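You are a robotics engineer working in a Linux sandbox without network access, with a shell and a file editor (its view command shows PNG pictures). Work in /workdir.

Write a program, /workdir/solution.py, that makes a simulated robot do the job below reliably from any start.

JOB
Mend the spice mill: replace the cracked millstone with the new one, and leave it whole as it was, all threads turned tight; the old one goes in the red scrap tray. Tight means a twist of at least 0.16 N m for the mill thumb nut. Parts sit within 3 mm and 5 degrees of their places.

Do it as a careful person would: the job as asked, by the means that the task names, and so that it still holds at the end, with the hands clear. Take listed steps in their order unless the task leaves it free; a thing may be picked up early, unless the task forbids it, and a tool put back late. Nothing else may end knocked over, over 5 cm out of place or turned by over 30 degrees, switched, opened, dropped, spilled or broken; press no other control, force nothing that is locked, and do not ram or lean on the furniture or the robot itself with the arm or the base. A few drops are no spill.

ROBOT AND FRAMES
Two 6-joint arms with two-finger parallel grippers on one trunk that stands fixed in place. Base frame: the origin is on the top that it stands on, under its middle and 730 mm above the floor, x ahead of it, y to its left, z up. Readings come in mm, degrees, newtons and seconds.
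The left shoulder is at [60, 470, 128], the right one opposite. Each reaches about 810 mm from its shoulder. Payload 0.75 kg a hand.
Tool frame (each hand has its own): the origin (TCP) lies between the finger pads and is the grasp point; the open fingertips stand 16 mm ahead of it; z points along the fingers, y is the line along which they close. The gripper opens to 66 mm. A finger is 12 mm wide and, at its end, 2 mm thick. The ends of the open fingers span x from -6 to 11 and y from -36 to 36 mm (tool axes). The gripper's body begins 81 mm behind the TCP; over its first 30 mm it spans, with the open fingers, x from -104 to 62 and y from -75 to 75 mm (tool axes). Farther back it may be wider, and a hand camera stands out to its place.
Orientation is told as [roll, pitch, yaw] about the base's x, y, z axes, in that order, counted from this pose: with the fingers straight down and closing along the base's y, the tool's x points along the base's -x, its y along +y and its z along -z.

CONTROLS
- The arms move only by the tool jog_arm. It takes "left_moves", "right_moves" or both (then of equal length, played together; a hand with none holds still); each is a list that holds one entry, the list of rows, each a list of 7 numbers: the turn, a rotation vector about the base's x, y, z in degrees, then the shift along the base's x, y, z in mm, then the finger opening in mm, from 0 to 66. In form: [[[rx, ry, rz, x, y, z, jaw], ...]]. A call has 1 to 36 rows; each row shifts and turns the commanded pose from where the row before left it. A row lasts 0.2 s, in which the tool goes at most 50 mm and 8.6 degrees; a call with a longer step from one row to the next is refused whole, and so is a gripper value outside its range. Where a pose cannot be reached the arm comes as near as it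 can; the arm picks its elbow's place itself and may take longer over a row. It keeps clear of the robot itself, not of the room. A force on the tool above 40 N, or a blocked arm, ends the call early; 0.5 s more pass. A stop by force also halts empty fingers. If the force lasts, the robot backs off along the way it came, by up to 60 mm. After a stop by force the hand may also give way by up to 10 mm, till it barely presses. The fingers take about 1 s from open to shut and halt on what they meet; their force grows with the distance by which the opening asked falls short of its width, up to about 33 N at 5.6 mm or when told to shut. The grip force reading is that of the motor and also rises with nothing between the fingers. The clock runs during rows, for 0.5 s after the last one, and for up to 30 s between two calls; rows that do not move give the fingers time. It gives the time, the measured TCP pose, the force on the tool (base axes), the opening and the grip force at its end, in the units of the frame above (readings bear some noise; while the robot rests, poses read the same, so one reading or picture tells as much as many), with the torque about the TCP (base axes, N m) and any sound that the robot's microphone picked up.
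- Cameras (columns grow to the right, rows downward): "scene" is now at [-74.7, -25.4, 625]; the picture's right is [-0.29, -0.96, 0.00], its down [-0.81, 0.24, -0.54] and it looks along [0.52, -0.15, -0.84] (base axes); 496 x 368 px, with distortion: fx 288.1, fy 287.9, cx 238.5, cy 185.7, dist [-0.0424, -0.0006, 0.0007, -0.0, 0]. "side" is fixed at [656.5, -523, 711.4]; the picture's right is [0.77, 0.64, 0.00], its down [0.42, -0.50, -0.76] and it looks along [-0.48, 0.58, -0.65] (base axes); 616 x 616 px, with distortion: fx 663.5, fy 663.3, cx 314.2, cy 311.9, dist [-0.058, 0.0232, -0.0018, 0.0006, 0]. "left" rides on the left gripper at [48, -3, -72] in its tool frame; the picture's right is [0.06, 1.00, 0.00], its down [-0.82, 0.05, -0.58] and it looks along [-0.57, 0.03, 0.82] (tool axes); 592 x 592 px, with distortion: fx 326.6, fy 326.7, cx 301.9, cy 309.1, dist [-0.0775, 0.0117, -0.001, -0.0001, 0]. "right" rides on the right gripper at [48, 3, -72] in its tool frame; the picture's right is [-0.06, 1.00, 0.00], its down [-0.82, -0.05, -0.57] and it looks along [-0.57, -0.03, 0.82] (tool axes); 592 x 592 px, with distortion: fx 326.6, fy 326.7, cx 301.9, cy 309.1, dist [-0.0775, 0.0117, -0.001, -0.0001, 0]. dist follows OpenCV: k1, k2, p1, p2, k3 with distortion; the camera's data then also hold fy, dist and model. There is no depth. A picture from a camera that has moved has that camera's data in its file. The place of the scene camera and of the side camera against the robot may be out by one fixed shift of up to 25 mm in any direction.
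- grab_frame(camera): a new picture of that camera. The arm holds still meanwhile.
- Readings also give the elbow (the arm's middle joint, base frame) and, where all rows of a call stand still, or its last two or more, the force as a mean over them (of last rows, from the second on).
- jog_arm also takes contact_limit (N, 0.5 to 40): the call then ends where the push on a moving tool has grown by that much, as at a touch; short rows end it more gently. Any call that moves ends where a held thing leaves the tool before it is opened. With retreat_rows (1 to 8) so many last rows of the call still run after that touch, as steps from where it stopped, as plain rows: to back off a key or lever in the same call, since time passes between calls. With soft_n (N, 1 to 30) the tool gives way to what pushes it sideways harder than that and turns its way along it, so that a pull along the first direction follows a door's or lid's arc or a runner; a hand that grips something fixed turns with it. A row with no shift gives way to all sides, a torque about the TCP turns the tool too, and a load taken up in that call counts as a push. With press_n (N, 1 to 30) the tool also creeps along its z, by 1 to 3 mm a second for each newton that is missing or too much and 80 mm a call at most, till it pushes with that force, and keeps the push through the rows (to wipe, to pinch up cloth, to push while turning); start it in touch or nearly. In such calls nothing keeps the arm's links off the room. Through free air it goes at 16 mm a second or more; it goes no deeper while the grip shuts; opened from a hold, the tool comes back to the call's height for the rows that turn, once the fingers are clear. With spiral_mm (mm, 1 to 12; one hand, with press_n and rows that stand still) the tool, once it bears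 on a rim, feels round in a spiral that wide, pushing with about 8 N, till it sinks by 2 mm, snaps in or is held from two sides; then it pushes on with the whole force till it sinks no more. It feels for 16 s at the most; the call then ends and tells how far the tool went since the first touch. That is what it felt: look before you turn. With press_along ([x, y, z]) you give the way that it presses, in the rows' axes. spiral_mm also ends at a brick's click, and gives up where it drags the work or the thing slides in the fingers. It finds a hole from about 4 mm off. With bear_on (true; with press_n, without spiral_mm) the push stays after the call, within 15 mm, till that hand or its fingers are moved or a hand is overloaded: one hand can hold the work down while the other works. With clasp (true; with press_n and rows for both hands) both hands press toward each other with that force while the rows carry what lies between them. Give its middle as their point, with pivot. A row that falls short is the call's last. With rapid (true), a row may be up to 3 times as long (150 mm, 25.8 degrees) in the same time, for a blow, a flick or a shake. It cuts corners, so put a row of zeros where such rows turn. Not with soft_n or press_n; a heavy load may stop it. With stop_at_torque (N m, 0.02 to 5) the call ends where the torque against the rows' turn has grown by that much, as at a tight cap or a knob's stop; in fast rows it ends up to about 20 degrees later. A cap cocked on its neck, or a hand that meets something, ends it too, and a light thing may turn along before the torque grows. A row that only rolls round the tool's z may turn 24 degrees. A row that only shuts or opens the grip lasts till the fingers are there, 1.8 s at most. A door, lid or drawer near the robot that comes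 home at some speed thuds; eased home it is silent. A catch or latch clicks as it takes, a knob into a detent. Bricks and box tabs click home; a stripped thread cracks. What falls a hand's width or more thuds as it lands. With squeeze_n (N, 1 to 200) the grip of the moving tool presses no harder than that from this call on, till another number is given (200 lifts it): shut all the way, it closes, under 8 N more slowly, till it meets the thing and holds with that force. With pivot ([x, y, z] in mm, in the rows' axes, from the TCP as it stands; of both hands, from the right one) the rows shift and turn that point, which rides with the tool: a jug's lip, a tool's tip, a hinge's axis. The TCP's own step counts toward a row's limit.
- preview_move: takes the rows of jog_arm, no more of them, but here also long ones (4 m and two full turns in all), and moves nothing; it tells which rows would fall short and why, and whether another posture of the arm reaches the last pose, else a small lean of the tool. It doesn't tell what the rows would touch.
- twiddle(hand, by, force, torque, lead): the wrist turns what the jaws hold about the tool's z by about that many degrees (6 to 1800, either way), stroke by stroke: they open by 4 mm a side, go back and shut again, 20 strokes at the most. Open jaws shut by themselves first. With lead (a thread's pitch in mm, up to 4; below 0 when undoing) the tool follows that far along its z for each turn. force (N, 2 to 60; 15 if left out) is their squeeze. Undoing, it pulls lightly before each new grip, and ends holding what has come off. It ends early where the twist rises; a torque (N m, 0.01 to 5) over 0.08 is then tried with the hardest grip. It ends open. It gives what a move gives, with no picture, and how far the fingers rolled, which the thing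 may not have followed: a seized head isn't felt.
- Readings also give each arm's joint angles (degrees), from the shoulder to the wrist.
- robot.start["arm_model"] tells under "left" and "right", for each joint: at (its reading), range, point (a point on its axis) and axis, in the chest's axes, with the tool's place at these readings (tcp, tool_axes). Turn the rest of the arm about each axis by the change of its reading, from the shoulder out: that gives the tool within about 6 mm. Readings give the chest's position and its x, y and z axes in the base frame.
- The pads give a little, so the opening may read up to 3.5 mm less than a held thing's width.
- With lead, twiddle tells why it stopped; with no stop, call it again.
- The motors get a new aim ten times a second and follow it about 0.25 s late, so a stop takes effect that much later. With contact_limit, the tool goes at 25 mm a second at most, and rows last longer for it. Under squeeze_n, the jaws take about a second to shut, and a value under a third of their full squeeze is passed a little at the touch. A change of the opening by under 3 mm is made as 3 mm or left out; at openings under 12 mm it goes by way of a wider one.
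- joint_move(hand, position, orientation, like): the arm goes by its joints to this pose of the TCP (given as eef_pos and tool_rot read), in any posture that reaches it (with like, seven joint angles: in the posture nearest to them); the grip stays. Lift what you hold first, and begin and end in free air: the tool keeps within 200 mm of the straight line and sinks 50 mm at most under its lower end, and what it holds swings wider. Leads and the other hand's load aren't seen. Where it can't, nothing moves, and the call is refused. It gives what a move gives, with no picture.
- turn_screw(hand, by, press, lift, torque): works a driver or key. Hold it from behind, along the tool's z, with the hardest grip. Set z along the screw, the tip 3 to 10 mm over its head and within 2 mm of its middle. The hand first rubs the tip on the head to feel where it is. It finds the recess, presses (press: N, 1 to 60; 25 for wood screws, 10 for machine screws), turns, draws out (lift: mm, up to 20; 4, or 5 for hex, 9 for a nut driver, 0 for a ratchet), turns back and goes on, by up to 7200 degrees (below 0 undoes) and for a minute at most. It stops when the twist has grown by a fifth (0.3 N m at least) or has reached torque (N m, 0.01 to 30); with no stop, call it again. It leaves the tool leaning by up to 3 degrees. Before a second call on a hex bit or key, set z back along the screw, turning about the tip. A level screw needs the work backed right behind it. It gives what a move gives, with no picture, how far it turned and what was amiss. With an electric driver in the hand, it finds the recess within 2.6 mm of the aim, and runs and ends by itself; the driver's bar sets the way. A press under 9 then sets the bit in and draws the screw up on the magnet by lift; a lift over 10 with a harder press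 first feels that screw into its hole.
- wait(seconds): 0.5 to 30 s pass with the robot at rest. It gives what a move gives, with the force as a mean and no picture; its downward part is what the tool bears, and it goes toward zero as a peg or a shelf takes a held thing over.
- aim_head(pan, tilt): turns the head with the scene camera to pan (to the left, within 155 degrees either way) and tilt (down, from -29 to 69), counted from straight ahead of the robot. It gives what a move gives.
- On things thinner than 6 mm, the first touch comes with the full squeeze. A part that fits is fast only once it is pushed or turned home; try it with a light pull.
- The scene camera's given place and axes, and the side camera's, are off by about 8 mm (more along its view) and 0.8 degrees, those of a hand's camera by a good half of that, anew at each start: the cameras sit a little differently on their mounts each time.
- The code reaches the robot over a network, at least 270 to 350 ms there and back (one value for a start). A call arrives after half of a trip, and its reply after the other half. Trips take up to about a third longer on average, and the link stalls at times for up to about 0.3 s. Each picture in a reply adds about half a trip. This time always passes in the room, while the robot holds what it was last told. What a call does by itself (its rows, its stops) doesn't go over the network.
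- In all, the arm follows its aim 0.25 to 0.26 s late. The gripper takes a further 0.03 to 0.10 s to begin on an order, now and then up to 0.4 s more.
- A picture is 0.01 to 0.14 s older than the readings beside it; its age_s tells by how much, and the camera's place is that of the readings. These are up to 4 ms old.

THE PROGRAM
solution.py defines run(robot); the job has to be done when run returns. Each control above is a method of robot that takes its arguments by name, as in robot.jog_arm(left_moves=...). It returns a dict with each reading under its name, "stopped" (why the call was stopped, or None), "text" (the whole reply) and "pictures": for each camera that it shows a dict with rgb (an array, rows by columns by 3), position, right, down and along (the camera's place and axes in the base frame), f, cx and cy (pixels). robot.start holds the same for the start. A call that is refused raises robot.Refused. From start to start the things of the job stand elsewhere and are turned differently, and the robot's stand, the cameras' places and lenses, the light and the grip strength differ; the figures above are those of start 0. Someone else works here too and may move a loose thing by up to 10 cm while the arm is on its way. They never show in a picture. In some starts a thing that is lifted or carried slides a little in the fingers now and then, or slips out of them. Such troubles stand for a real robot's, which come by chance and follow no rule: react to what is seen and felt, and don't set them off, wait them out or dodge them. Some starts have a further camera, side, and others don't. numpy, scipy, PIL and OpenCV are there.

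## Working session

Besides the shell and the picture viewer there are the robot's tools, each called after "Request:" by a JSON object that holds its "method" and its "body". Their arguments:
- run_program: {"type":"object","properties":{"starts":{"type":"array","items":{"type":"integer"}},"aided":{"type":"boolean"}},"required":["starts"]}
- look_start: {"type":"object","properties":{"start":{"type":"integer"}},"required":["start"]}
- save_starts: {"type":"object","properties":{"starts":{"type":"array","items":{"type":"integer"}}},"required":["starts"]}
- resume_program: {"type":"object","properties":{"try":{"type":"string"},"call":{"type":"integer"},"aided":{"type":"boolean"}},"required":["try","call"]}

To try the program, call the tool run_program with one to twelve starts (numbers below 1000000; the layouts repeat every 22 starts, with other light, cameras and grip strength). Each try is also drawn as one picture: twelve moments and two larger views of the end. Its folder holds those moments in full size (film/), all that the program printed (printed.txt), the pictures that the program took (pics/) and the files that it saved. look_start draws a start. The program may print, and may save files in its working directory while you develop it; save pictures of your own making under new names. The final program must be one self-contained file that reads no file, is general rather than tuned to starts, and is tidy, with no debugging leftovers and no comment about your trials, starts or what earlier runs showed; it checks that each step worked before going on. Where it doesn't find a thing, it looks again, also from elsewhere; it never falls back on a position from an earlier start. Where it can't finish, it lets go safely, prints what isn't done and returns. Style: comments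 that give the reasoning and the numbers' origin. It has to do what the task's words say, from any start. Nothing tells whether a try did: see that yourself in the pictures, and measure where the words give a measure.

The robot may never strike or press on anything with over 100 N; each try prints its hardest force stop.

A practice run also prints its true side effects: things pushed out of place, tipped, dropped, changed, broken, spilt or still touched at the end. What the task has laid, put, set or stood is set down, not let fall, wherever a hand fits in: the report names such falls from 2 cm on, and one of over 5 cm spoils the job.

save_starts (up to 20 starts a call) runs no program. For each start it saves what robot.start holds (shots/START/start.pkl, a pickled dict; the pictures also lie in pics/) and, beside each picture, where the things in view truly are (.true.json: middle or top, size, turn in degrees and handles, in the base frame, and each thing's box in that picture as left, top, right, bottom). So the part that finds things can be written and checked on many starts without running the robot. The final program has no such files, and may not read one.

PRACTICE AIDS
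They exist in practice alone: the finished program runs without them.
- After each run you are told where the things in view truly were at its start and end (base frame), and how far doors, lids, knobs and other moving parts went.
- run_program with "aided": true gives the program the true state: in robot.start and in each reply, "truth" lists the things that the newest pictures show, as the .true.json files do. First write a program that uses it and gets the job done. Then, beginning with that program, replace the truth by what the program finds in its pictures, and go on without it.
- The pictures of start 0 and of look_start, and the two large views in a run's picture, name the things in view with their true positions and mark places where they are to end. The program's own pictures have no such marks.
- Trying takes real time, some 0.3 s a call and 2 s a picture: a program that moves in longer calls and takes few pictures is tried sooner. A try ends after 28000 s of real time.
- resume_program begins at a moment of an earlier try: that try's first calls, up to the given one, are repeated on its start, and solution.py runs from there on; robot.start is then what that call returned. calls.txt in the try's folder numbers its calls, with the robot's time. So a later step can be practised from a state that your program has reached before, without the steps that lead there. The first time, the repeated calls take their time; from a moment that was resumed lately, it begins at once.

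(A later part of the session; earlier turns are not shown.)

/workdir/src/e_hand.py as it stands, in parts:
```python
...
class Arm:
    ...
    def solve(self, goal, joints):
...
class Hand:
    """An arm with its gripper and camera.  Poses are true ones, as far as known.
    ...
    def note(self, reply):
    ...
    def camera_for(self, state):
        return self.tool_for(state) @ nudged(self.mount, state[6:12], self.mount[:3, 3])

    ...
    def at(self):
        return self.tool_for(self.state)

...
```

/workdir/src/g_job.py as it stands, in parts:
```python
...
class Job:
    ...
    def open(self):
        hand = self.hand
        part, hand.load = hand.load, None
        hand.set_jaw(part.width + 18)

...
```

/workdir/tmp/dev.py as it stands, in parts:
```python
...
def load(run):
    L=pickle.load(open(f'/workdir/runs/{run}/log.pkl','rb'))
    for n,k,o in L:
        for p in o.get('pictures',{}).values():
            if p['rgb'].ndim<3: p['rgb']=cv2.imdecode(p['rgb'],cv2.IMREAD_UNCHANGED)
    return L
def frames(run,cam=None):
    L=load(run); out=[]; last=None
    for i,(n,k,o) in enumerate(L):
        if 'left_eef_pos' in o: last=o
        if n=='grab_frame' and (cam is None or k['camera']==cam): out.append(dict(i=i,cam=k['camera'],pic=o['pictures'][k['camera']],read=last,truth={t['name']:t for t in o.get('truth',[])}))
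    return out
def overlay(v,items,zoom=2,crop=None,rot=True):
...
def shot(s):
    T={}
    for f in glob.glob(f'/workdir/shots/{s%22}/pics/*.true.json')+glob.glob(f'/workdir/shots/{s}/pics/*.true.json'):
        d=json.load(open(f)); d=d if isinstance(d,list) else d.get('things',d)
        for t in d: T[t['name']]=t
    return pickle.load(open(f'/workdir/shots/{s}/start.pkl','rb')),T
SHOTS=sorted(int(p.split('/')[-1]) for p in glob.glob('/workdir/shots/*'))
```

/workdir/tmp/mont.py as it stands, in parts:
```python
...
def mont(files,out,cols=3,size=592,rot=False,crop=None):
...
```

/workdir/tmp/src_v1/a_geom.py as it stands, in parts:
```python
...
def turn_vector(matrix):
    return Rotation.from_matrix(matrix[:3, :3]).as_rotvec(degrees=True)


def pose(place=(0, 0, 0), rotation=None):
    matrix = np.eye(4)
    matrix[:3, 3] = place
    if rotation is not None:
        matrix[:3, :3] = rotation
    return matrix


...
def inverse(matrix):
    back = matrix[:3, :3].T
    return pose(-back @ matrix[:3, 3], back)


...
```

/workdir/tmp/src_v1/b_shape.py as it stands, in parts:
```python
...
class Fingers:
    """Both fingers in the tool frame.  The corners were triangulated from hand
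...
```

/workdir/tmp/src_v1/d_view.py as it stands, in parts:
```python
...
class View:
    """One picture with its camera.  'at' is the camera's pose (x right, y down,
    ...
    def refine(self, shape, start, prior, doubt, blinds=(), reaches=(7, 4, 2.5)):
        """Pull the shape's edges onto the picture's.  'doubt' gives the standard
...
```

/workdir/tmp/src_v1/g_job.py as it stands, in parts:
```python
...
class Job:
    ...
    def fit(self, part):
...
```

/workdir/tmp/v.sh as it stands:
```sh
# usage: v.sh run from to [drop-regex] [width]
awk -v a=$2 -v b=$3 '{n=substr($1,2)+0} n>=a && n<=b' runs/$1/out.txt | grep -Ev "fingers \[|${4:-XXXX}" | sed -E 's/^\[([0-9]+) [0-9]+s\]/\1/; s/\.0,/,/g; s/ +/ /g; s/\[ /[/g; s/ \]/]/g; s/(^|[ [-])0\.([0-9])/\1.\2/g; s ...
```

```bash
cd /workdir; cat > tmp/raw.py <<'E'
import sys,pickle,numpy as np
np.set_printoptions(suppress=True,precision=1,linewidth=220)
run,a,b,side=sys.argv[1],int(sys.argv[2]),int(sys.argv[3]),sys.argv[4]; name=sys.argv[5] if len(sys.argv)>5 else None
L=pickle.load(open(f'/workdir/runs/{run}/log.pkl','rb'))
f=lambda v:' '.join(f'{x:.1f}' for x in v)
for i in range(a,b+1):
    n,k,o=L[i]
    if side+'_eef_pos' not in o: print(i,n); continue
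    rows=np.array(k.get(side+'_moves',[[[0]*7]])[0]); t=[t for t in o.get('truth',[]) if name and name in t['name']]
    print(i,'cmd',f(rows[:,3:6].sum(0)),'| pos',f(o[side+'_eef_pos']),'| q',f(np.array(o[side+'_joint angles'])[[0,1,3,4,5]]),'| F',f(o[side+'_wrist_force']),'| w',o[side+'_width'],*[(f(x['centre']),x.get('tilt')) for x in t[:1]])
E
python3 tmp/raw.py 018_start0 826 833 right crank; python3 tmp/raw.py 018_start9 793 799 right crank; python3 tmp/raw.py 018_start2 106 113 left nut;  python3 tmp/raw.py 018_start9 286 296 right sleeve; sh tmp/v.sh 018_start9 289 297
```

```text
826 grab_frame
827 cmd 0.9 0.2 -3.5 | pos 224.9 -318.4 25.9 | q 44.5 -8.9 142.9 -2.9 47.4 | F -0.2 -0.5 0.9 | w 46.2 ('243.0 -292.0 19.0', 0)
828 cmd 0.2 -0.0 -3.9 | pos 225.4 -317.6 21.6 | q 44.5 -8.1 143.1 -2.9 46.2 | F -0.8 0.4 1.7 | w 46.2 ('243.0 -292.0 19.0', 0)
829 cmd -0.1 -0.4 -3.7 | pos 225.6 -318.6 18.6 | q 44.3 -7.6 143.4 -3.0 45.4 | F 0.0 -0.1 2.2 | w 46.2 ('243.0 -292.0 19.0', 0)
830 cmd -0.2 0.1 -3.3 | pos 225.7 -319.9 15.5 | q 44.3 -7.0 143.6 -3.3 45.0 | F 0.0 -0.5 7.2 | w 46.2 ('243.0 -292.0 19.0', 0)
831 cmd -0.3 0.7 -3.3 | pos 225.7 -319.4 15.3 | q 44.2 -6.9 143.6 -3.0 44.9 | F -7.7 -8.1 26.5 | w 46.2 ('243.0 -292.0 19.0', 0)
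832 cmd 0.0 0.0 0.0 | pos 231.3 -325.1 16.2 | q 42.9 -7.1 143.6 -4.2 44.9 | F -0.9 0.1 -0.8 | w 63.0 ('243.0 -292.0 19.0', 0)
833 cmd 0.0 0.0 0.0 | pos 228.6 -322.5 16.1 | q 43.5 -7.1 143.6 -3.7 45.0 | F 0.4 0.0 0.7 | w 66.0 ('243.0 -292.0 19.0', 0)
793 cmd -0.5 -0.7 -4.9 | pos 250.5 -214.3 28.0 | q 54.9 4.0 126.8 -3.7 46.1 | F -0.3 0.1 0.0 | w 46.0 ('273.0 -202.0 19.0', 0)
794 cmd 0.1 0.2 -5.2 | pos 250.8 -213.8 22.8 | q 54.9 4.8 127.1 -3.4 44.9 | F -0.4 0.2 1.8 | w 46.0 ('273.0 -202.0 19.0', 0)
795 cmd -0.1 0.0 -3.3 | pos 250.7 -214.2 18.6 | q 54.7 5.2 127.5 -3.2 44.0 | F 0.4 -0.1 1.2 | w 46.0 ('273.0 -202.0 19.0', 0)
796 cmd -0.1 0.3 -2.7 | pos 250.5 -214.4 16.5 | q 54.4 5.6 127.5 -2.5 43.7 | F -1.3 -2.3 13.3 | w 46.0 ('273.0 -202.0 19.0', 0)
797 cmd 0.0 0.0 0.0 | pos 257.0 -219.8 16.3 | q 53.0 5.6 127.5 -2.8 43.8 | F 2.6 -2.5 5.9 | w 25.7 ('277.0 -204.0 19.0', 0)
798 cmd -0.0 -0.2 8.0 | pos 251.3 -216.2 16.5 | q 54.2 5.5 127.5 -2.7 44.0 | F 1.9 2.9 -2.4 | w 25.7 ('271.0 -200.0 19.0', 0)
799 cmd 5.3 1.3 7.1 | pos 252.7 -217.4 20.8 | q 53.9 5.0 127.1 -2.7 45.2 | F 0.0 -0.1 -3.0 | w 25.7 ('272.0 -201.0 23.0', 0)
106 cmd -0.0 0.0 -1.8 | pos 34.0 150.7 19.0 | q 96.2 6.0 126.2 -3.5 45.7 | F 0.3 2.0 0.0 | w 27.0 ('41.0 160.0 17.0', 2)
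107 cmd -0.1 -0.5 -1.0 | pos 34.1 151.1 17.7 | q 96.2 6.3 126.2 -3.5 45.6 | F 0.5 0.1 0.4 | w 27.0 ('41.0 160.0 16.0', 2)
108 cmd -0.1 -0.7 -1.1 | pos 34.0 150.6 16.4 | q 96.2 6.5 126.2 -3.5 45.4 | F 0.5 0.8 0.9 | w 27.0 ('41.0 160.0 14.0', 2)
109 cmd -0.1 -0.5 -1.2 | pos 34.0 150.6 16.3 | q 96.2 6.6 126.2 -3.5 45.3 | F 0.3 2.0 3.5 | w 27.1 ('41.0 160.0 14.0', 2)
110 cmd -0.1 -0.5 -1.9 | pos 34.0 150.5 16.2 | q 96.2 6.6 126.2 -3.5 45.3 | F 1.3 7.1 13.4 | w 27.1 ('41.0 160.0 14.0', 2)
111 cmd 0.0 -0.1 3.1 | pos 34.0 150.4 16.2 | q 96.2 6.6 126.2 -3.5 45.4 | F 1.7 4.6 3.9 | w 27.1 ('41.0 160.0 14.0', 2)
112 cmd 0.0 0.0 0.0 | pos 43.0 150.2 16.4 | q 94.8 6.6 126.2 -3.9 45.6 | F 6.7 5.7 8.0 | w 47.2 ('41.0 160.0 8.0', 0)
113 cmd 0.0 -0.0 3.0 | pos 33.8 150.9 16.7 | q 96.3 6.6 126.1 -3.5 45.7 | F 0.3 1.7 -0.6 | w 48.1 ('41.0 160.0 8.0', 0)
286 cmd 0.1 -0.1 5.7 | pos 149.9 -28.6 153.1 | q 79.7 17.6 80.7 -2.8 80.0 | F 0.1 1.2 -2.3 | w 18.7 ('153.0 -42.0 130.0', 0)
287 cmd -0.1 -0.6 8.5 | pos 150.0 -29.0 161.3 | q 79.7 17.2 79.8 -2.8 81.1 | F 0.0 1.0 -2.4 | w 18.7 ('153.0 -42.0 138.0', 0)
288 cmd -0.1 -0.6 10.9 | pos 150.2 -28.8 171.5 | q 79.7 16.9 78.2 -2.8 82.9 | F 0.0 1.0 -2.5 | w 19.5 ('153.0 -42.0 119.0', 0)
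289 cmd -0.2 -0.7 10.8 | pos 152.2 -32.7 173.3 | q 79.3 16.9 77.9 -2.8 84.1 | F 1.2 -1.3 -15.0 | w 7.0 ('155.0 -46.0 119.0', 1)
290 cmd 0.0 0.0 0.0 | pos 152.5 -30.5 184.0 | q 79.4 16.1 77.0 -2.7 84.4 | F 0.5 1.6 -0.8 | w 65.9 ('156.0 -44.0 118.0', 0)
291 cmd -0.0 -0.2 3.0 | pos 152.3 -30.2 187.3 | q 79.4 16.1 76.4 -2.7 84.9 | F 0.7 0.5 -1.9 | w 65.9 ('156.0 -44.0 118.0', 0)
292 cmd 0.1 -0.3 2.8 | pos 151.9 -30.8 189.0 | q 79.4 16.1 76.1 -2.7 85.3 | F 1.0 1.0 -2.4 | w 65.9 ('156.0 -44.0 118.0', 0)
293 cmd 0.3 -0.1 4.5 | pos 152.0 -30.7 194.3 | q 79.4 16.0 75.2 -2.7 86.3 | F -0.5 -0.5 -2.0 | w 65.9 ('156.0 -44.0 118.0', 0)
294 cmd 0.2 -0.2 4.9 | pos 151.9 -29.9 201.0 | q 79.4 16.0 74.0 -2.7 87.3 | F -0.5 1.2 -1.3 | w 65.9 ('156.0 -44.0 118.0', 0)
295 cmd 0.3 -0.5 4.0 | pos 151.7 -30.5 204.5 | q 79.4 16.0 73.3 -2.7 88.1 | F 1.2 0.2 -1.7 | w 65.9 ('156.0 -44.0 118.0', 0)
296 cmd -5.7 -14.3 13.6 | pos 147.5 -45.0 219.4 | q 79.7 14.4 72.7 -2.8 92.4 | F 0.8 1.0 -1.4 | w 65.9 ('156.0 -44.0 118.0', 0)
289 rise 42.0 [2 -4.9 -9.5 -1.2 .2 -.3] [1 -1 -15]
289 TROUBLE the hand is held back
291 rise 3.0 [-.2 .3 .3 .1 0 0] [1 0 -2]
292 rise 6.0 [-.6 -.3 -1 0 0 0] [1 1 -2]
293 rise 10.0 [-.5 -.2 .3 0 0 0] [0 0 -2]
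294 rise 15.0 [-.6 .7 1.9 .3 0 0] [0 1 -1]
295 rise 20 [-.8 .1 .5 .2 0 .1] [1 0 -2]
297 mill [2.6 -3.6 .2 .7 .1 -2.1] .74 681 T[156,-44,82,-85,0]
297 part sleeve [141.8 -42.6 86.2] [.2 -1.5 1.2 -1.6 -.1 -2.2] .81 184 T[156,-44,118,-85,0]
297 part sleeve [144.8 -41.6 152.6] [3.2 -.5 -1.4 1.4 2.1 -1.2] .2 186 T[156,-44,118,-85,0]
297 part sleeve [141.8 -42.7 86.8] [.1 -1.6 -6.2 -1.5 -.2 -2.1] .83 184 T[156,-44,118,-85,0]
297 TAKE OFF drive sleeve 0
```

```bash
cd /workdir; for s in 10 4 9 1 0 2; do echo == $s; grep -E "fingers \[|state" runs/018_start$s/out.txt | sed -E 's/ +/ /g; s/^\[([0-9]+) [0-9]+s\]/\1/; s/fingers //' | tr '\n' ';' | cut -c1-700; echo; done
```

```text
== 10
8 [ 0.8 0.5 1.4 -0.2 0.1 0.4] 0.99;10 [-0. -0.1 0.1 0.2 0.1 0.1] 1.0;12 [-0. 0. -0. -0.1 0.1 0. ] 0.97;14 [0. 0.1 0.1 0.1 0.1 0. ] 0.98;14 state [ -0.1 -0.3 0.5 1.8 0.6 -0.9 1.1 1. 1.8 0. -0.4 0.3 160.7 -20.8 0.3];378 [ 0.5 -1.7 0.3 -0.1 0.1 0. ] 0.44;380 [-2.6 -0.9 -7.9 -0.5 -0. -1. ] 0.55;382 [-5. -1. 11.9 -0.1 0. 0.7] 0.99;384 [-1.4 1.1 3.4 -0.1 -0. 0.1] 0.99;384 state [ -0.1 0.5 0.3 0.6 0.8 -1.6 -1.6 3. 4.4 -0.7 -0.2 -0.3 166.2 -22.5 1. ];

== 4
9 [-2.2 -2.9 -2.3 0. -0.5 -0.3] 0.36;11 [-3.2 -1.6 -4.5 0.1 0. -0. ] 0.55;13 [-1.2 2.2 4. 0.2 -0.1 -0.3] 0.49;15 [-4.2 1.5 4.9 0.1 0.6 0.8] 0.52;15 state [ -1.7 -0.7 1.1 -1.6 -0.1 -6.2 1.9 4.1 1.6 -1. -0.9 0.8 133.2 3.7 65. ];325 [ 1. -2.3 0.1 0.4 0.4 0.1] 1.0;327 [ 0.1 0. -0.2 0.2 -0. 0.1] 0.99;329 [ 0.1 -0.1 0.3 -0.1 0.1 -0. ] 0.98;331 [-0. -0.1 0.3 0. 0.1 0. ] 0.99;331 state [ 0. -0. -0.1 0.9 0.2 -2. -2.4 2. 0.1 0.4 0.3 -0. 151.7 4.6 63.8];

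== 9
8 [-0.8 -5.5 6.7 -0.2 -0.2 0.1] 0.44;10 [-4.8 -1.6 7. -0.2 0.3 0.1] 0.44;12 [ 0.1 1.4 -1.4 -0.1 -0.2 0.3] 0.98;14 [0.1 0.1 0. 0. 0.1 0.1] 0.99;14 state [ -0.1 -0.1 0.2 2.9 2.4 2.4 -5.8 0.5 -1.9 -0.3 -0.5 0.3 138.5 -37.8 8.9];408 [ 1.6 -4.6 -6.2 0. -0.1 -0.1] 0.5;410 [-2.7 -1.7 5.8 0. 0.2 -0.5] 0.98;412 [-0. 0.1 0.2 -0.2 -0. -0.2] 0.99;414 [ 0.1 0. 0. 0. 0. -0.1] 0.97;414 state [ 0. -0.1 -0.1 -1.7 -1.3 -0.2 3.6 -1.1 6.4 -0. 0.2 -0.5 153.5 -47.6 4.8];

== 1
9 [ 0.3 -0.2 -2. -0.2 0.4 0.2] 0.99;11 [ 0. 0.1 0.1 -0. 0. 0.2] 0.99;13 [ 0.1 -0. -0. -0. -0.1 0.1] 1.0;15 [ 0. -0.1 -0.2 -0.1 0.1 -0. ] 0.98;15 state [ 0. 0.1 0.4 4.4 -0.9 1.1 0.2 -0.5 -1.9 -0.4 0. 0.4 159.9 72.2 69.7];324 [ 2.5 1.8 0.9 0.1 0.2 -0.1] 0.54;326 [-4.6 -2.8 8. -0.1 0.4 -1.5] 0.77;328 [-0.2 -1.7 0.9 0.1 0.4 -0.7] 0.86;330 [-1.1 -0.9 1.3 -0.3 -0.1 -0.6] 0.84;330 state [ -0.5 -0.2 -1.2 -0.7 -0.9 -2.8 -1.3 0.1 7.4 -0.4 0.5 -1.7 160.1 64.9 72.8];

== 0
8 [-2.1 -3.9 10.2 -0.1 0.1 0.4] 0.7;10 [ 1.2 -1. -0.5 0.3 0.1 1.3] 0.77;12 [ -4.1 0.9 -10.7 -0.2 -0.2 -0.9] 1.0;14 [-0.7 2. -5.7 -0.1 0.2 -0.4] 0.99;14 state [ -0. -0. -1.1 2.5 -0.9 2.2 -1.2 -1.1 2.2 0.2 0.3 0.4 176. -78.9 18.4];329 [-3.5 -1.4 0.4 0.1 -0. -0.1] 0.58;331 [-0.2 -0.3 -0.2 0.3 -0.1 -0.6] 0.98;333 [-0.1 0.1 0.3 -0.2 -0.1 -0.2] 0.98;335 [ 0.1 -0. 0.1 -0.1 0.1 -0.2] 0.98;335 state [ -0.1 0.1 0.5 2.1 0.4 1.2 1.1 2.9 0.4 -0.1 -0.2 -0.6 178.9 -80.4 18.5];

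== 2
10 [-0.4 -2.7 -0.1 -0. 0.2 1.4] 0.88;12 [-1. 0.4 -0.7 -0.2 -0.3 0.7] 0.85;14 [ 0.1 -1.3 -0.6 0.2 0.1 0.2] 0.85;16 [-0.8 0. -0. 0.4 -0.2 0.2] 0.84;16 state [ -0.4 -0.9 -0.5 -1. 3. 2.9 3.2 2.9 -1.7 -0.1 0.4 1.5 140.2 30.9 -1.1];
```

```bash
cd /workdir; cat > tmp/k1.py <<'E'
exec(open('/workdir/tmp/dev.py').read())
ims=[]
for run,side,ids in (('018_start2','left',(0,1,2,3)),('018_start0','right',(0,2))):
    L=load(run); F=[f for f in frames(run,side)]
    class R: start=L[0][2]
    h=Hand(R,side)
    for j in ids:
        f=F[j]; h.note(f['read']); v=View(f['pic']); h.joints=h.arm.solve(v.at@inverse(h.mount),h.joints); v.at=h.camera_for(h.state)
        fg=Fingers(h.width); fit=v.refine(fg,h.at,h.at,(4,4,4,.5,.5,.5),reaches=(22,12,6,3,2))
        print(run,j,h.width,(inverse(h.at)@fit.at)[:3,3],turn_vector(inverse(h.at)@fit.at),fit.support,fit.count)
        ims.append(overlay(v,[(fg,fit.at)],zoom=1))
mont(ims,'tmp/m.png',3,592)
E
python3 tmp/k1.py
```

```text
018_start2 0 30.0 [-2.54 -1.04  0.03] [ 0.26  0.04 -1.39] 0.88 100
018_start2 1 49.9 [-3.14 -1.79  0.83] [ 0.1   0.08 -1.54] 0.85 100
018_start2 2 66.0 [ 0.06  0.43 -7.62] [ 0.29  0.   -0.67] 0.6451612903225806 93
018_start2 3 66.0 [-3.48 -2.36  1.21] [ 0.12  0.05 -1.42] 0.84 100
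018_start0 0 30.0 [  4.47   0.88 -10.13] [-0.03  0.14 -0.4 ] 0.7040816326530612 98
018_start0 2 66.0 [-0.44  2.53  1.44] [-0.24 -0.08 -0.09] 1.0 99
```

View /workdir/tmp/m.png

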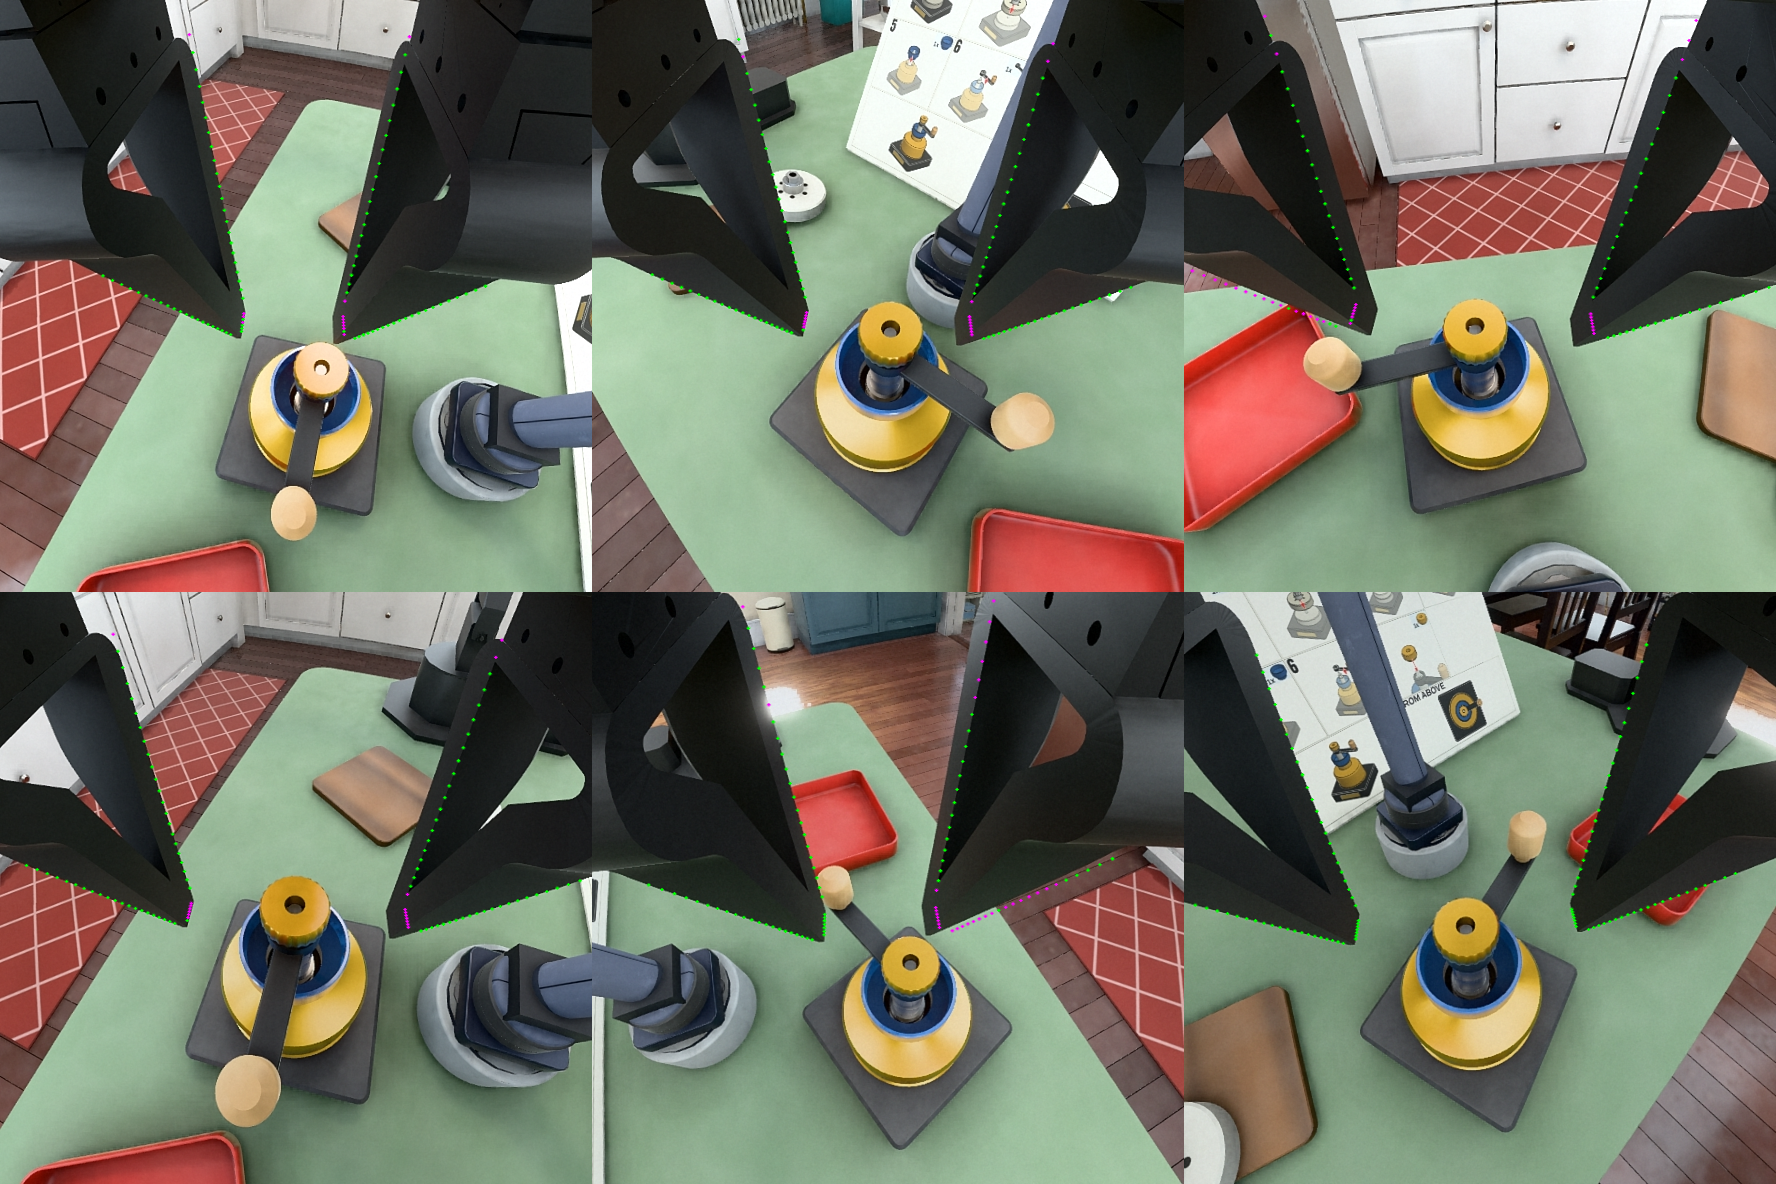

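```bash
cd /workdir; cat > tmp/k2.py <<'E'
exec(open('/workdir/tmp/dev.py').read())
import itertools
def fitf(v,h):
    fg=Fingers(h.width); fits=[]
    for sh in sorted(itertools.product((0,-4,4),(0,-4,4),(0,-8,8)),key=lambda s:np.abs(s).sum()):
        fits.append(v.refine(fg,pose(v.at[:3,:3]@sh)@h.at,h.at,(5,5,5,.7,.7,.7),reaches=(14,7,3,2)))
        if fits[-1].support>.95: break
    return max(fits,key=lambda f:f.score),len(fits)
for s in (10,4,9,1,0,2):
  run=f'018_start{s}'; L=load(run)
  for side in ('left','right'):
    F=[f for f in frames(run,side)][:4]
    class R: start=L[0][2]
    h=Hand(R,side); out=[]
    for f in F:
        h.note(f['read']); v=View(f['pic']); h.joints=h.arm.solve(v.at@inverse(h.mount),h.joints); v.at=h.camera_for(h.state)
        t=time.time(); fit,n=fitf(v,h)
        out.append(f'{(inverse(h.at)@fit.at)[:3,3].round(1)} {fit.support:.2f} n{n}')
    print(s,side,*out)
bad=0
for s in SHOTS:
    st,T=shot(s); out=[]
    for side in ('left','right'):
        class R: start=st
        h=Hand(R,side); v=View(st['pictures'][side]); v.at=h.camera_for(h.state); fit,n=fitf(v,h)
        out.append(f'{(inverse(h.at)@fit.at)[:3,3].round(1)} {fit.support:.2f} n{n}')
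    print(s,*out)
E
python3 tmp/k2.py | sed -E 's/ +/ /g'
```

```text
10 left [ 2.5 -4.8 -6.2] 0.99 n4 [ 2.5 -4.8 -6.2] 0.98 n4 [ 2.6 -4.8 -6.4] 0.99 n4 [ 2.6 -4.7 -6.4] 0.99 n4
10 right [-0.8 -0.7 -1.4] 0.99 n1 [-0.8 -0.7 -1.5] 1.00 n1 [-0.8 -0.7 -1.4] 0.97 n1 [-0.8 -0.7 -1.5] 0.98 n1
4 left [-3. -3.4 3.9] 0.55 n27 [-2. -5.4 6.9] 0.74 n27 [ 4.3 -4.8 -14.7] 0.71 n27 [-1.3 -4.9 5.3] 0.71 n27
4 right [ 2. -1.4 -0.3] 1.00 n1 [ 1.9 -1.4 -0.1] 0.99 n1 [ 2.1 -1.4 -0.5] 0.97 n1 [ 2.1 -1.4 -0.5] 0.99 n1
9 left [-4. 0.6 -6.3] 1.00 n3 [-3.8 0.6 -6.6] 0.99 n3 [-3.8 0.6 -6.8] 0.99 n3 [-3.8 0.6 -6.7] 0.97 n3
9 right [ 6.3 -0.7 2.4] 1.00 n2 [ 6.3 -0.7 2.2] 0.98 n2 [ 6.3 -0.7 2.3] 0.98 n12 [ 6.3 -0.7 2.3] 0.99 n12
1 left [-0.3 0.3 2. ] 0.99 n1 [-0.3 0.2 1.8] 0.99 n1 [-0.3 0.2 1.9] 1.00 n1 [-0.3 0.3 2.1] 0.98 n1
1 right [-1.3 -4.8 0. ] 1.00 n4 [-1.3 -4.8 -0.1] 1.00 n4 [-1.4 -4.8 0.2] 0.96 n4 [-1.4 -4.8 0.1] 0.96 n4
0 left [-0.8 -3.6 -0.4] 0.98 n4 [-1. -3.6 0. ] 0.97 n4 [-0.8 -3.6 -0.4] 0.98 n4 [-0.9 -3.6 -0.3] 0.98 n4
0 right [-0.5 2.5 1.6] 0.99 n5 [-0.6 2.5 1.9] 1.00 n5 [-0.4 2.5 1.4] 1.00 n1 [-0.4 2.5 1.5] 0.99 n1
2 left [-6.8 0.9 11.1] 1.00 n7 [-6.7 0.9 10.8] 0.99 n7 [-6.7 0.9 10.9] 1.00 n7 [-6.7 0.9 10.9] 0.99 n7
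2 right
0 [-0.8 -3.6 -0.3] 0.99 n4 [-0.4 2.5 1.5] 1.00 n1
1 [-0.3 0.2 1.9] 0.99 n1 [-1.4 -4.8 -0.1] 1.00 n4
2 [-6.8 0.9 11. ] 1.00 n7 [ 1.4 -0.4 -2.3] 1.00 n1
3 [ 0.9 -1.6 5.5] 1.00 n1 [ 3.5 -0.1 0. ] 0.99 n1
4 [ 4.3 -4.8 -14.6] 0.71 n27 [ 2.1 -1.4 -0.6] 0.99 n1
5 [ 0.7 -2.3 -6.7] 1.00 n4 [-2.5 -2.6 -2.4] 1.00 n3
6 [-1.1 -5. -4.4] 0.97 n4 [ 3.1 -1.5 -4. ] 0.95 n27
7 [-0.4 1.1 4.9] 0.99 n1 [ 3.3 -3.7 -4.3] 0.83 n27
8 [-4.4 0.6 12.1] 1.00 n7 [ 0.3 -5.9 -0. ] 0.99 n4
9 [-3.8 0.6 -6.7] 0.99 n3 [ 6.3 -0.6 2.4] 0.98 n2
10 [ 2.6 -4.8 -6.3] 0.98 n4 [-0.8 -0.6 -1.5] 1.00 n1
11 [-4.3 -2.4 5.7] 1.00 n7 [-4.9 -1.2 8.1] 1.00 n3
12 [ 3.9 -1.4 -7.7] 1.00 n6 [ 1.2 -1.8 -4.3] 1.00 n1
13 [ 3.2 -2.9 1.5] 1.00 n2 [-1. -4.5 -4.1] 0.98 n4
14 [-0.9 -5.1 0. ] 0.97 n4 [-0.4 -0.9 6.2] 1.00 n1
15 [-0.4 1.6 1.2] 1.00 n1 [ 2.2 -5.1 0.8] 1.00 n4
16 [ 0.7 -1. 4.1] 1.00 n1 [-1. 3.8 -2.3] 0.99 n5
17 [-7.6 -6.1 2.5] 0.99 n23 [-4.1 -5.1 4.6] 0.99 n9
18 [-0.1 -1. -4.5] 1.00 n1 [-4.7 -0.8 5.3] 1.00 n3
19 [ 2.3 -0.2 -4.6] 0.98 n1 [-0.2 -0.5 0.8] 1.00 n1
22 [ 1.1 0.1 -6.5] 1.00 n1 [0.3 3.8 4.2] 1.00 n5
23 [-3. -4.8 2.3] 0.99 n4 [-2.3 5. 0.4] 0.98 n5
32 [-1.7 -2. -0.5] 1.00 n1 [-3.2 -1.5 -7.8] 1.00 n3
35 [ 2.1 1.1 -4.3] 0.98 n1 [ 1.1 -1.7 0.7] 0.94 n27
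```

```bash
cd /workdir; sed -i 's/itertools.product((0,-4,4),(0,-4,4),(0,-8,8)),key=lambda s:np.abs(s).sum()/itertools.product((0,-4,4,-8,8),(0,-4,4,-8,8),(0,-7,7,-14,14)),key=lambda s:length(np.divide(s,(1,1,2)))/; s/support>.95/support>.93/' tmp/k2.py; time python3 tmp/k2.py | sed -E 's/ +/ /g' | grep -E "^(4|7|6|35|17) "; sh tmp/v.sh 018_start1 655 693 "rise"
```

```text
4 left [ 1.5 -7.5 -2.8] 0.95 n32 [ 1.4 -7.5 -2.4] 0.98 n32 [ 1.6 -7.4 -3. ] 1.00 n32 [ 1.6 -7.4 -3. ] 0.99 n32
4 right [ 2. -1.4 -0.3] 1.00 n1 [ 1.9 -1.4 -0.1] 0.99 n1 [ 2.1 -1.4 -0.5] 0.97 n1 [ 2.1 -1.4 -0.5] 0.99 n1
4 [ 1.6 -7.5 -3.1] 0.97 n32 [ 2.1 -1.4 -0.6] 0.99 n1
6 [-1.1 -5. -4.4] 0.97 n6 [ 3.1 -1.5 -4. ] 0.95 n1
7 [-0.4 1.1 4.9] 0.99 n1 [ 0.7 -7.2 4.2] 1.00 n32
17 [-7.6 -6.1 2.5] 0.99 n23 [-4.1 -5.1 4.6] 0.99 n13
35 [ 2.1 1.1 -4.3] 0.98 n1 [ 1.1 -1.7 0.7] 0.94 n1
655 lower 98.06 [.3 -.3 -1.1 .9 -.3 -.1] [0 -2 0] 7.82
656 lower 93.06 [0 -.2 .1 .8 -.3 0] [1 -3 0] 7.15
657 lower 88.06 [-1.5 1 -.4 .8 -.1 -.1] [0 -3 0] 7.58
658 lower 83.06 [-1 -.4 -.8 .3 -.2 -.1] [1 -3 -1] 8.17
659 lower 78.06 [-1.3 .8 -.2 .4 -.1 -.2] [1 -5 -1] 7.95
660 lower 76.0 [-1 0 1.1 .2 -.2 -.2] [1 -3 -1] 6.78
661 lower 74.5 [-1 -.5 .3 -.1 -.3 -.1] [1 -3 0] 7.03
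662 lower 73.0 [-.9 -.6 1.3 -.1 -.3 -.1] [1 -2 -1] 5.87
663 lower 71.5 [.8 -.5 1.4 -.1 -.5 0] [1 -1 -1] 5.11
664 lower 70.0 [2.5 .5 .9 0 -.9 0] [1 -1 0] 5.01
665 lower 68.5 [1.4 -.1 2.2 0 -.8 0] [0 0 0] 3.33
666 again 68.5 [1.4 -.4 1.7 -.1 -.8 .1] [-1 -1 0] 2.77
666 held up at 70.71
667 load hood [-.2 .1 0 .1 .2 -.2] .87 265 [1.5 0 72.9] [.1 0] T[150,65,105,-111,0]
667 mill [-1 .1 -.4 .2 -.1 -.2] .77 287 T[148,65,82,-112,0]
667 on mill [1 -2 70.7] [-.1 .5] -5.24 to seat [2.2 .3 70.7 -.1 -.5 .2]
668 wiggle 1 [.7 .8 -1 0 -.7 .1] [-1 2 -3]
669 lower 66.01 [0 -.1 1.5 .1 -.5 0] [0 0 -2] 4.38
670 lower 61.01 [-.8 -1.4 1 -.5 -.3 .2] [0 -2 -1] 4.06
671 lower 56.01 [-.9 -.5 1.5 -.5 -.3 .2] [0 -1 0] 3.16
672 lower 54.51 [-.5 0 .3 -.6 -.4 .2] [0 -1 0] 3.65
673 lower 53.01 [-.9 .3 .2 -.6 -.4 .2] [1 -1 -2] 3.66
674 lower 51.51 [-.1 -.9 1.1 -.8 -.6 .1] [0 0 0] 2.71
675 lower 50.01 [-.1 -.1 .1 -.8 -.6 .1] [1 -1 0] 3.21
676 lower 48.51 [-.2 .3 .2 -.8 -.5 .1] [1 0 0] 3.22
677 lower 47.01 [-.3 .1 .7 -.9 -.6 0] [0 -2 -1] 2.74
678 lower 42.01 [-.1 0 -1.8 -1.4 -.8 -.1] [0 -2 -1] 5.06
679 lower 37.8 [-.1 -.3 -.1 -1.6 -.8 -.2] [0 -2 0] 4.5
680 lower 36.3 [-.1 -.2 .9 -1.6 -.8 -.2] [0 -1 -1] 3.74
681 lower 34.8 [-.1 0 .4 -1.8 -.8 -.2] [0 -6 5] 3.99
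682 lower 33.3 [.8 -1.5 .9 -2.2 -1 0] [2 -5 7] 3.5
683 lower 31.8 [.9 -1.9 2.4 -2.4 -1.1 .1] [2 -6 7] 1.87
684 again 31.8 [.9 -2 2.3 -2.5 -1.2 .1] [2 -7 7] 1.05
684 held up at 34.17
685 load hood [-.9 2.2 .1 2.1 .8 0] .8 299 [3.8 -.3 72.7] [-2.2 .2] T[148,66,68,-111,0]
685 mill [-.1 .1 .8 -.1 -.1 0] .68 343 T[148,65,82,-112,0]
685 on mill [1.8 0 33.6] [.2 .3] -5.19 to seat [.7 1.7 33.6 -.3 -.2 .2]
687 opened [-.8 3 -.8 .6 .2 -.1] T[149,66,68,-111,0]
693 mill [-.7 2.1 4.1 .4 .3 .1] .54 711 T[148,65,82,-112,0]
693 part hood [161.6 72 31.1] [1 -2.5 -2.5 .1 0 -5.3] .85 296 T[149,66,68,-111,0]
693 SEATED? mill hood True [-.2 -1.9 -2.7] .21 .15
693 TROUBLE the mill hood does not sit in its place
real	0m16.566s
user	0m16.431s
sys	0m0.323s
```

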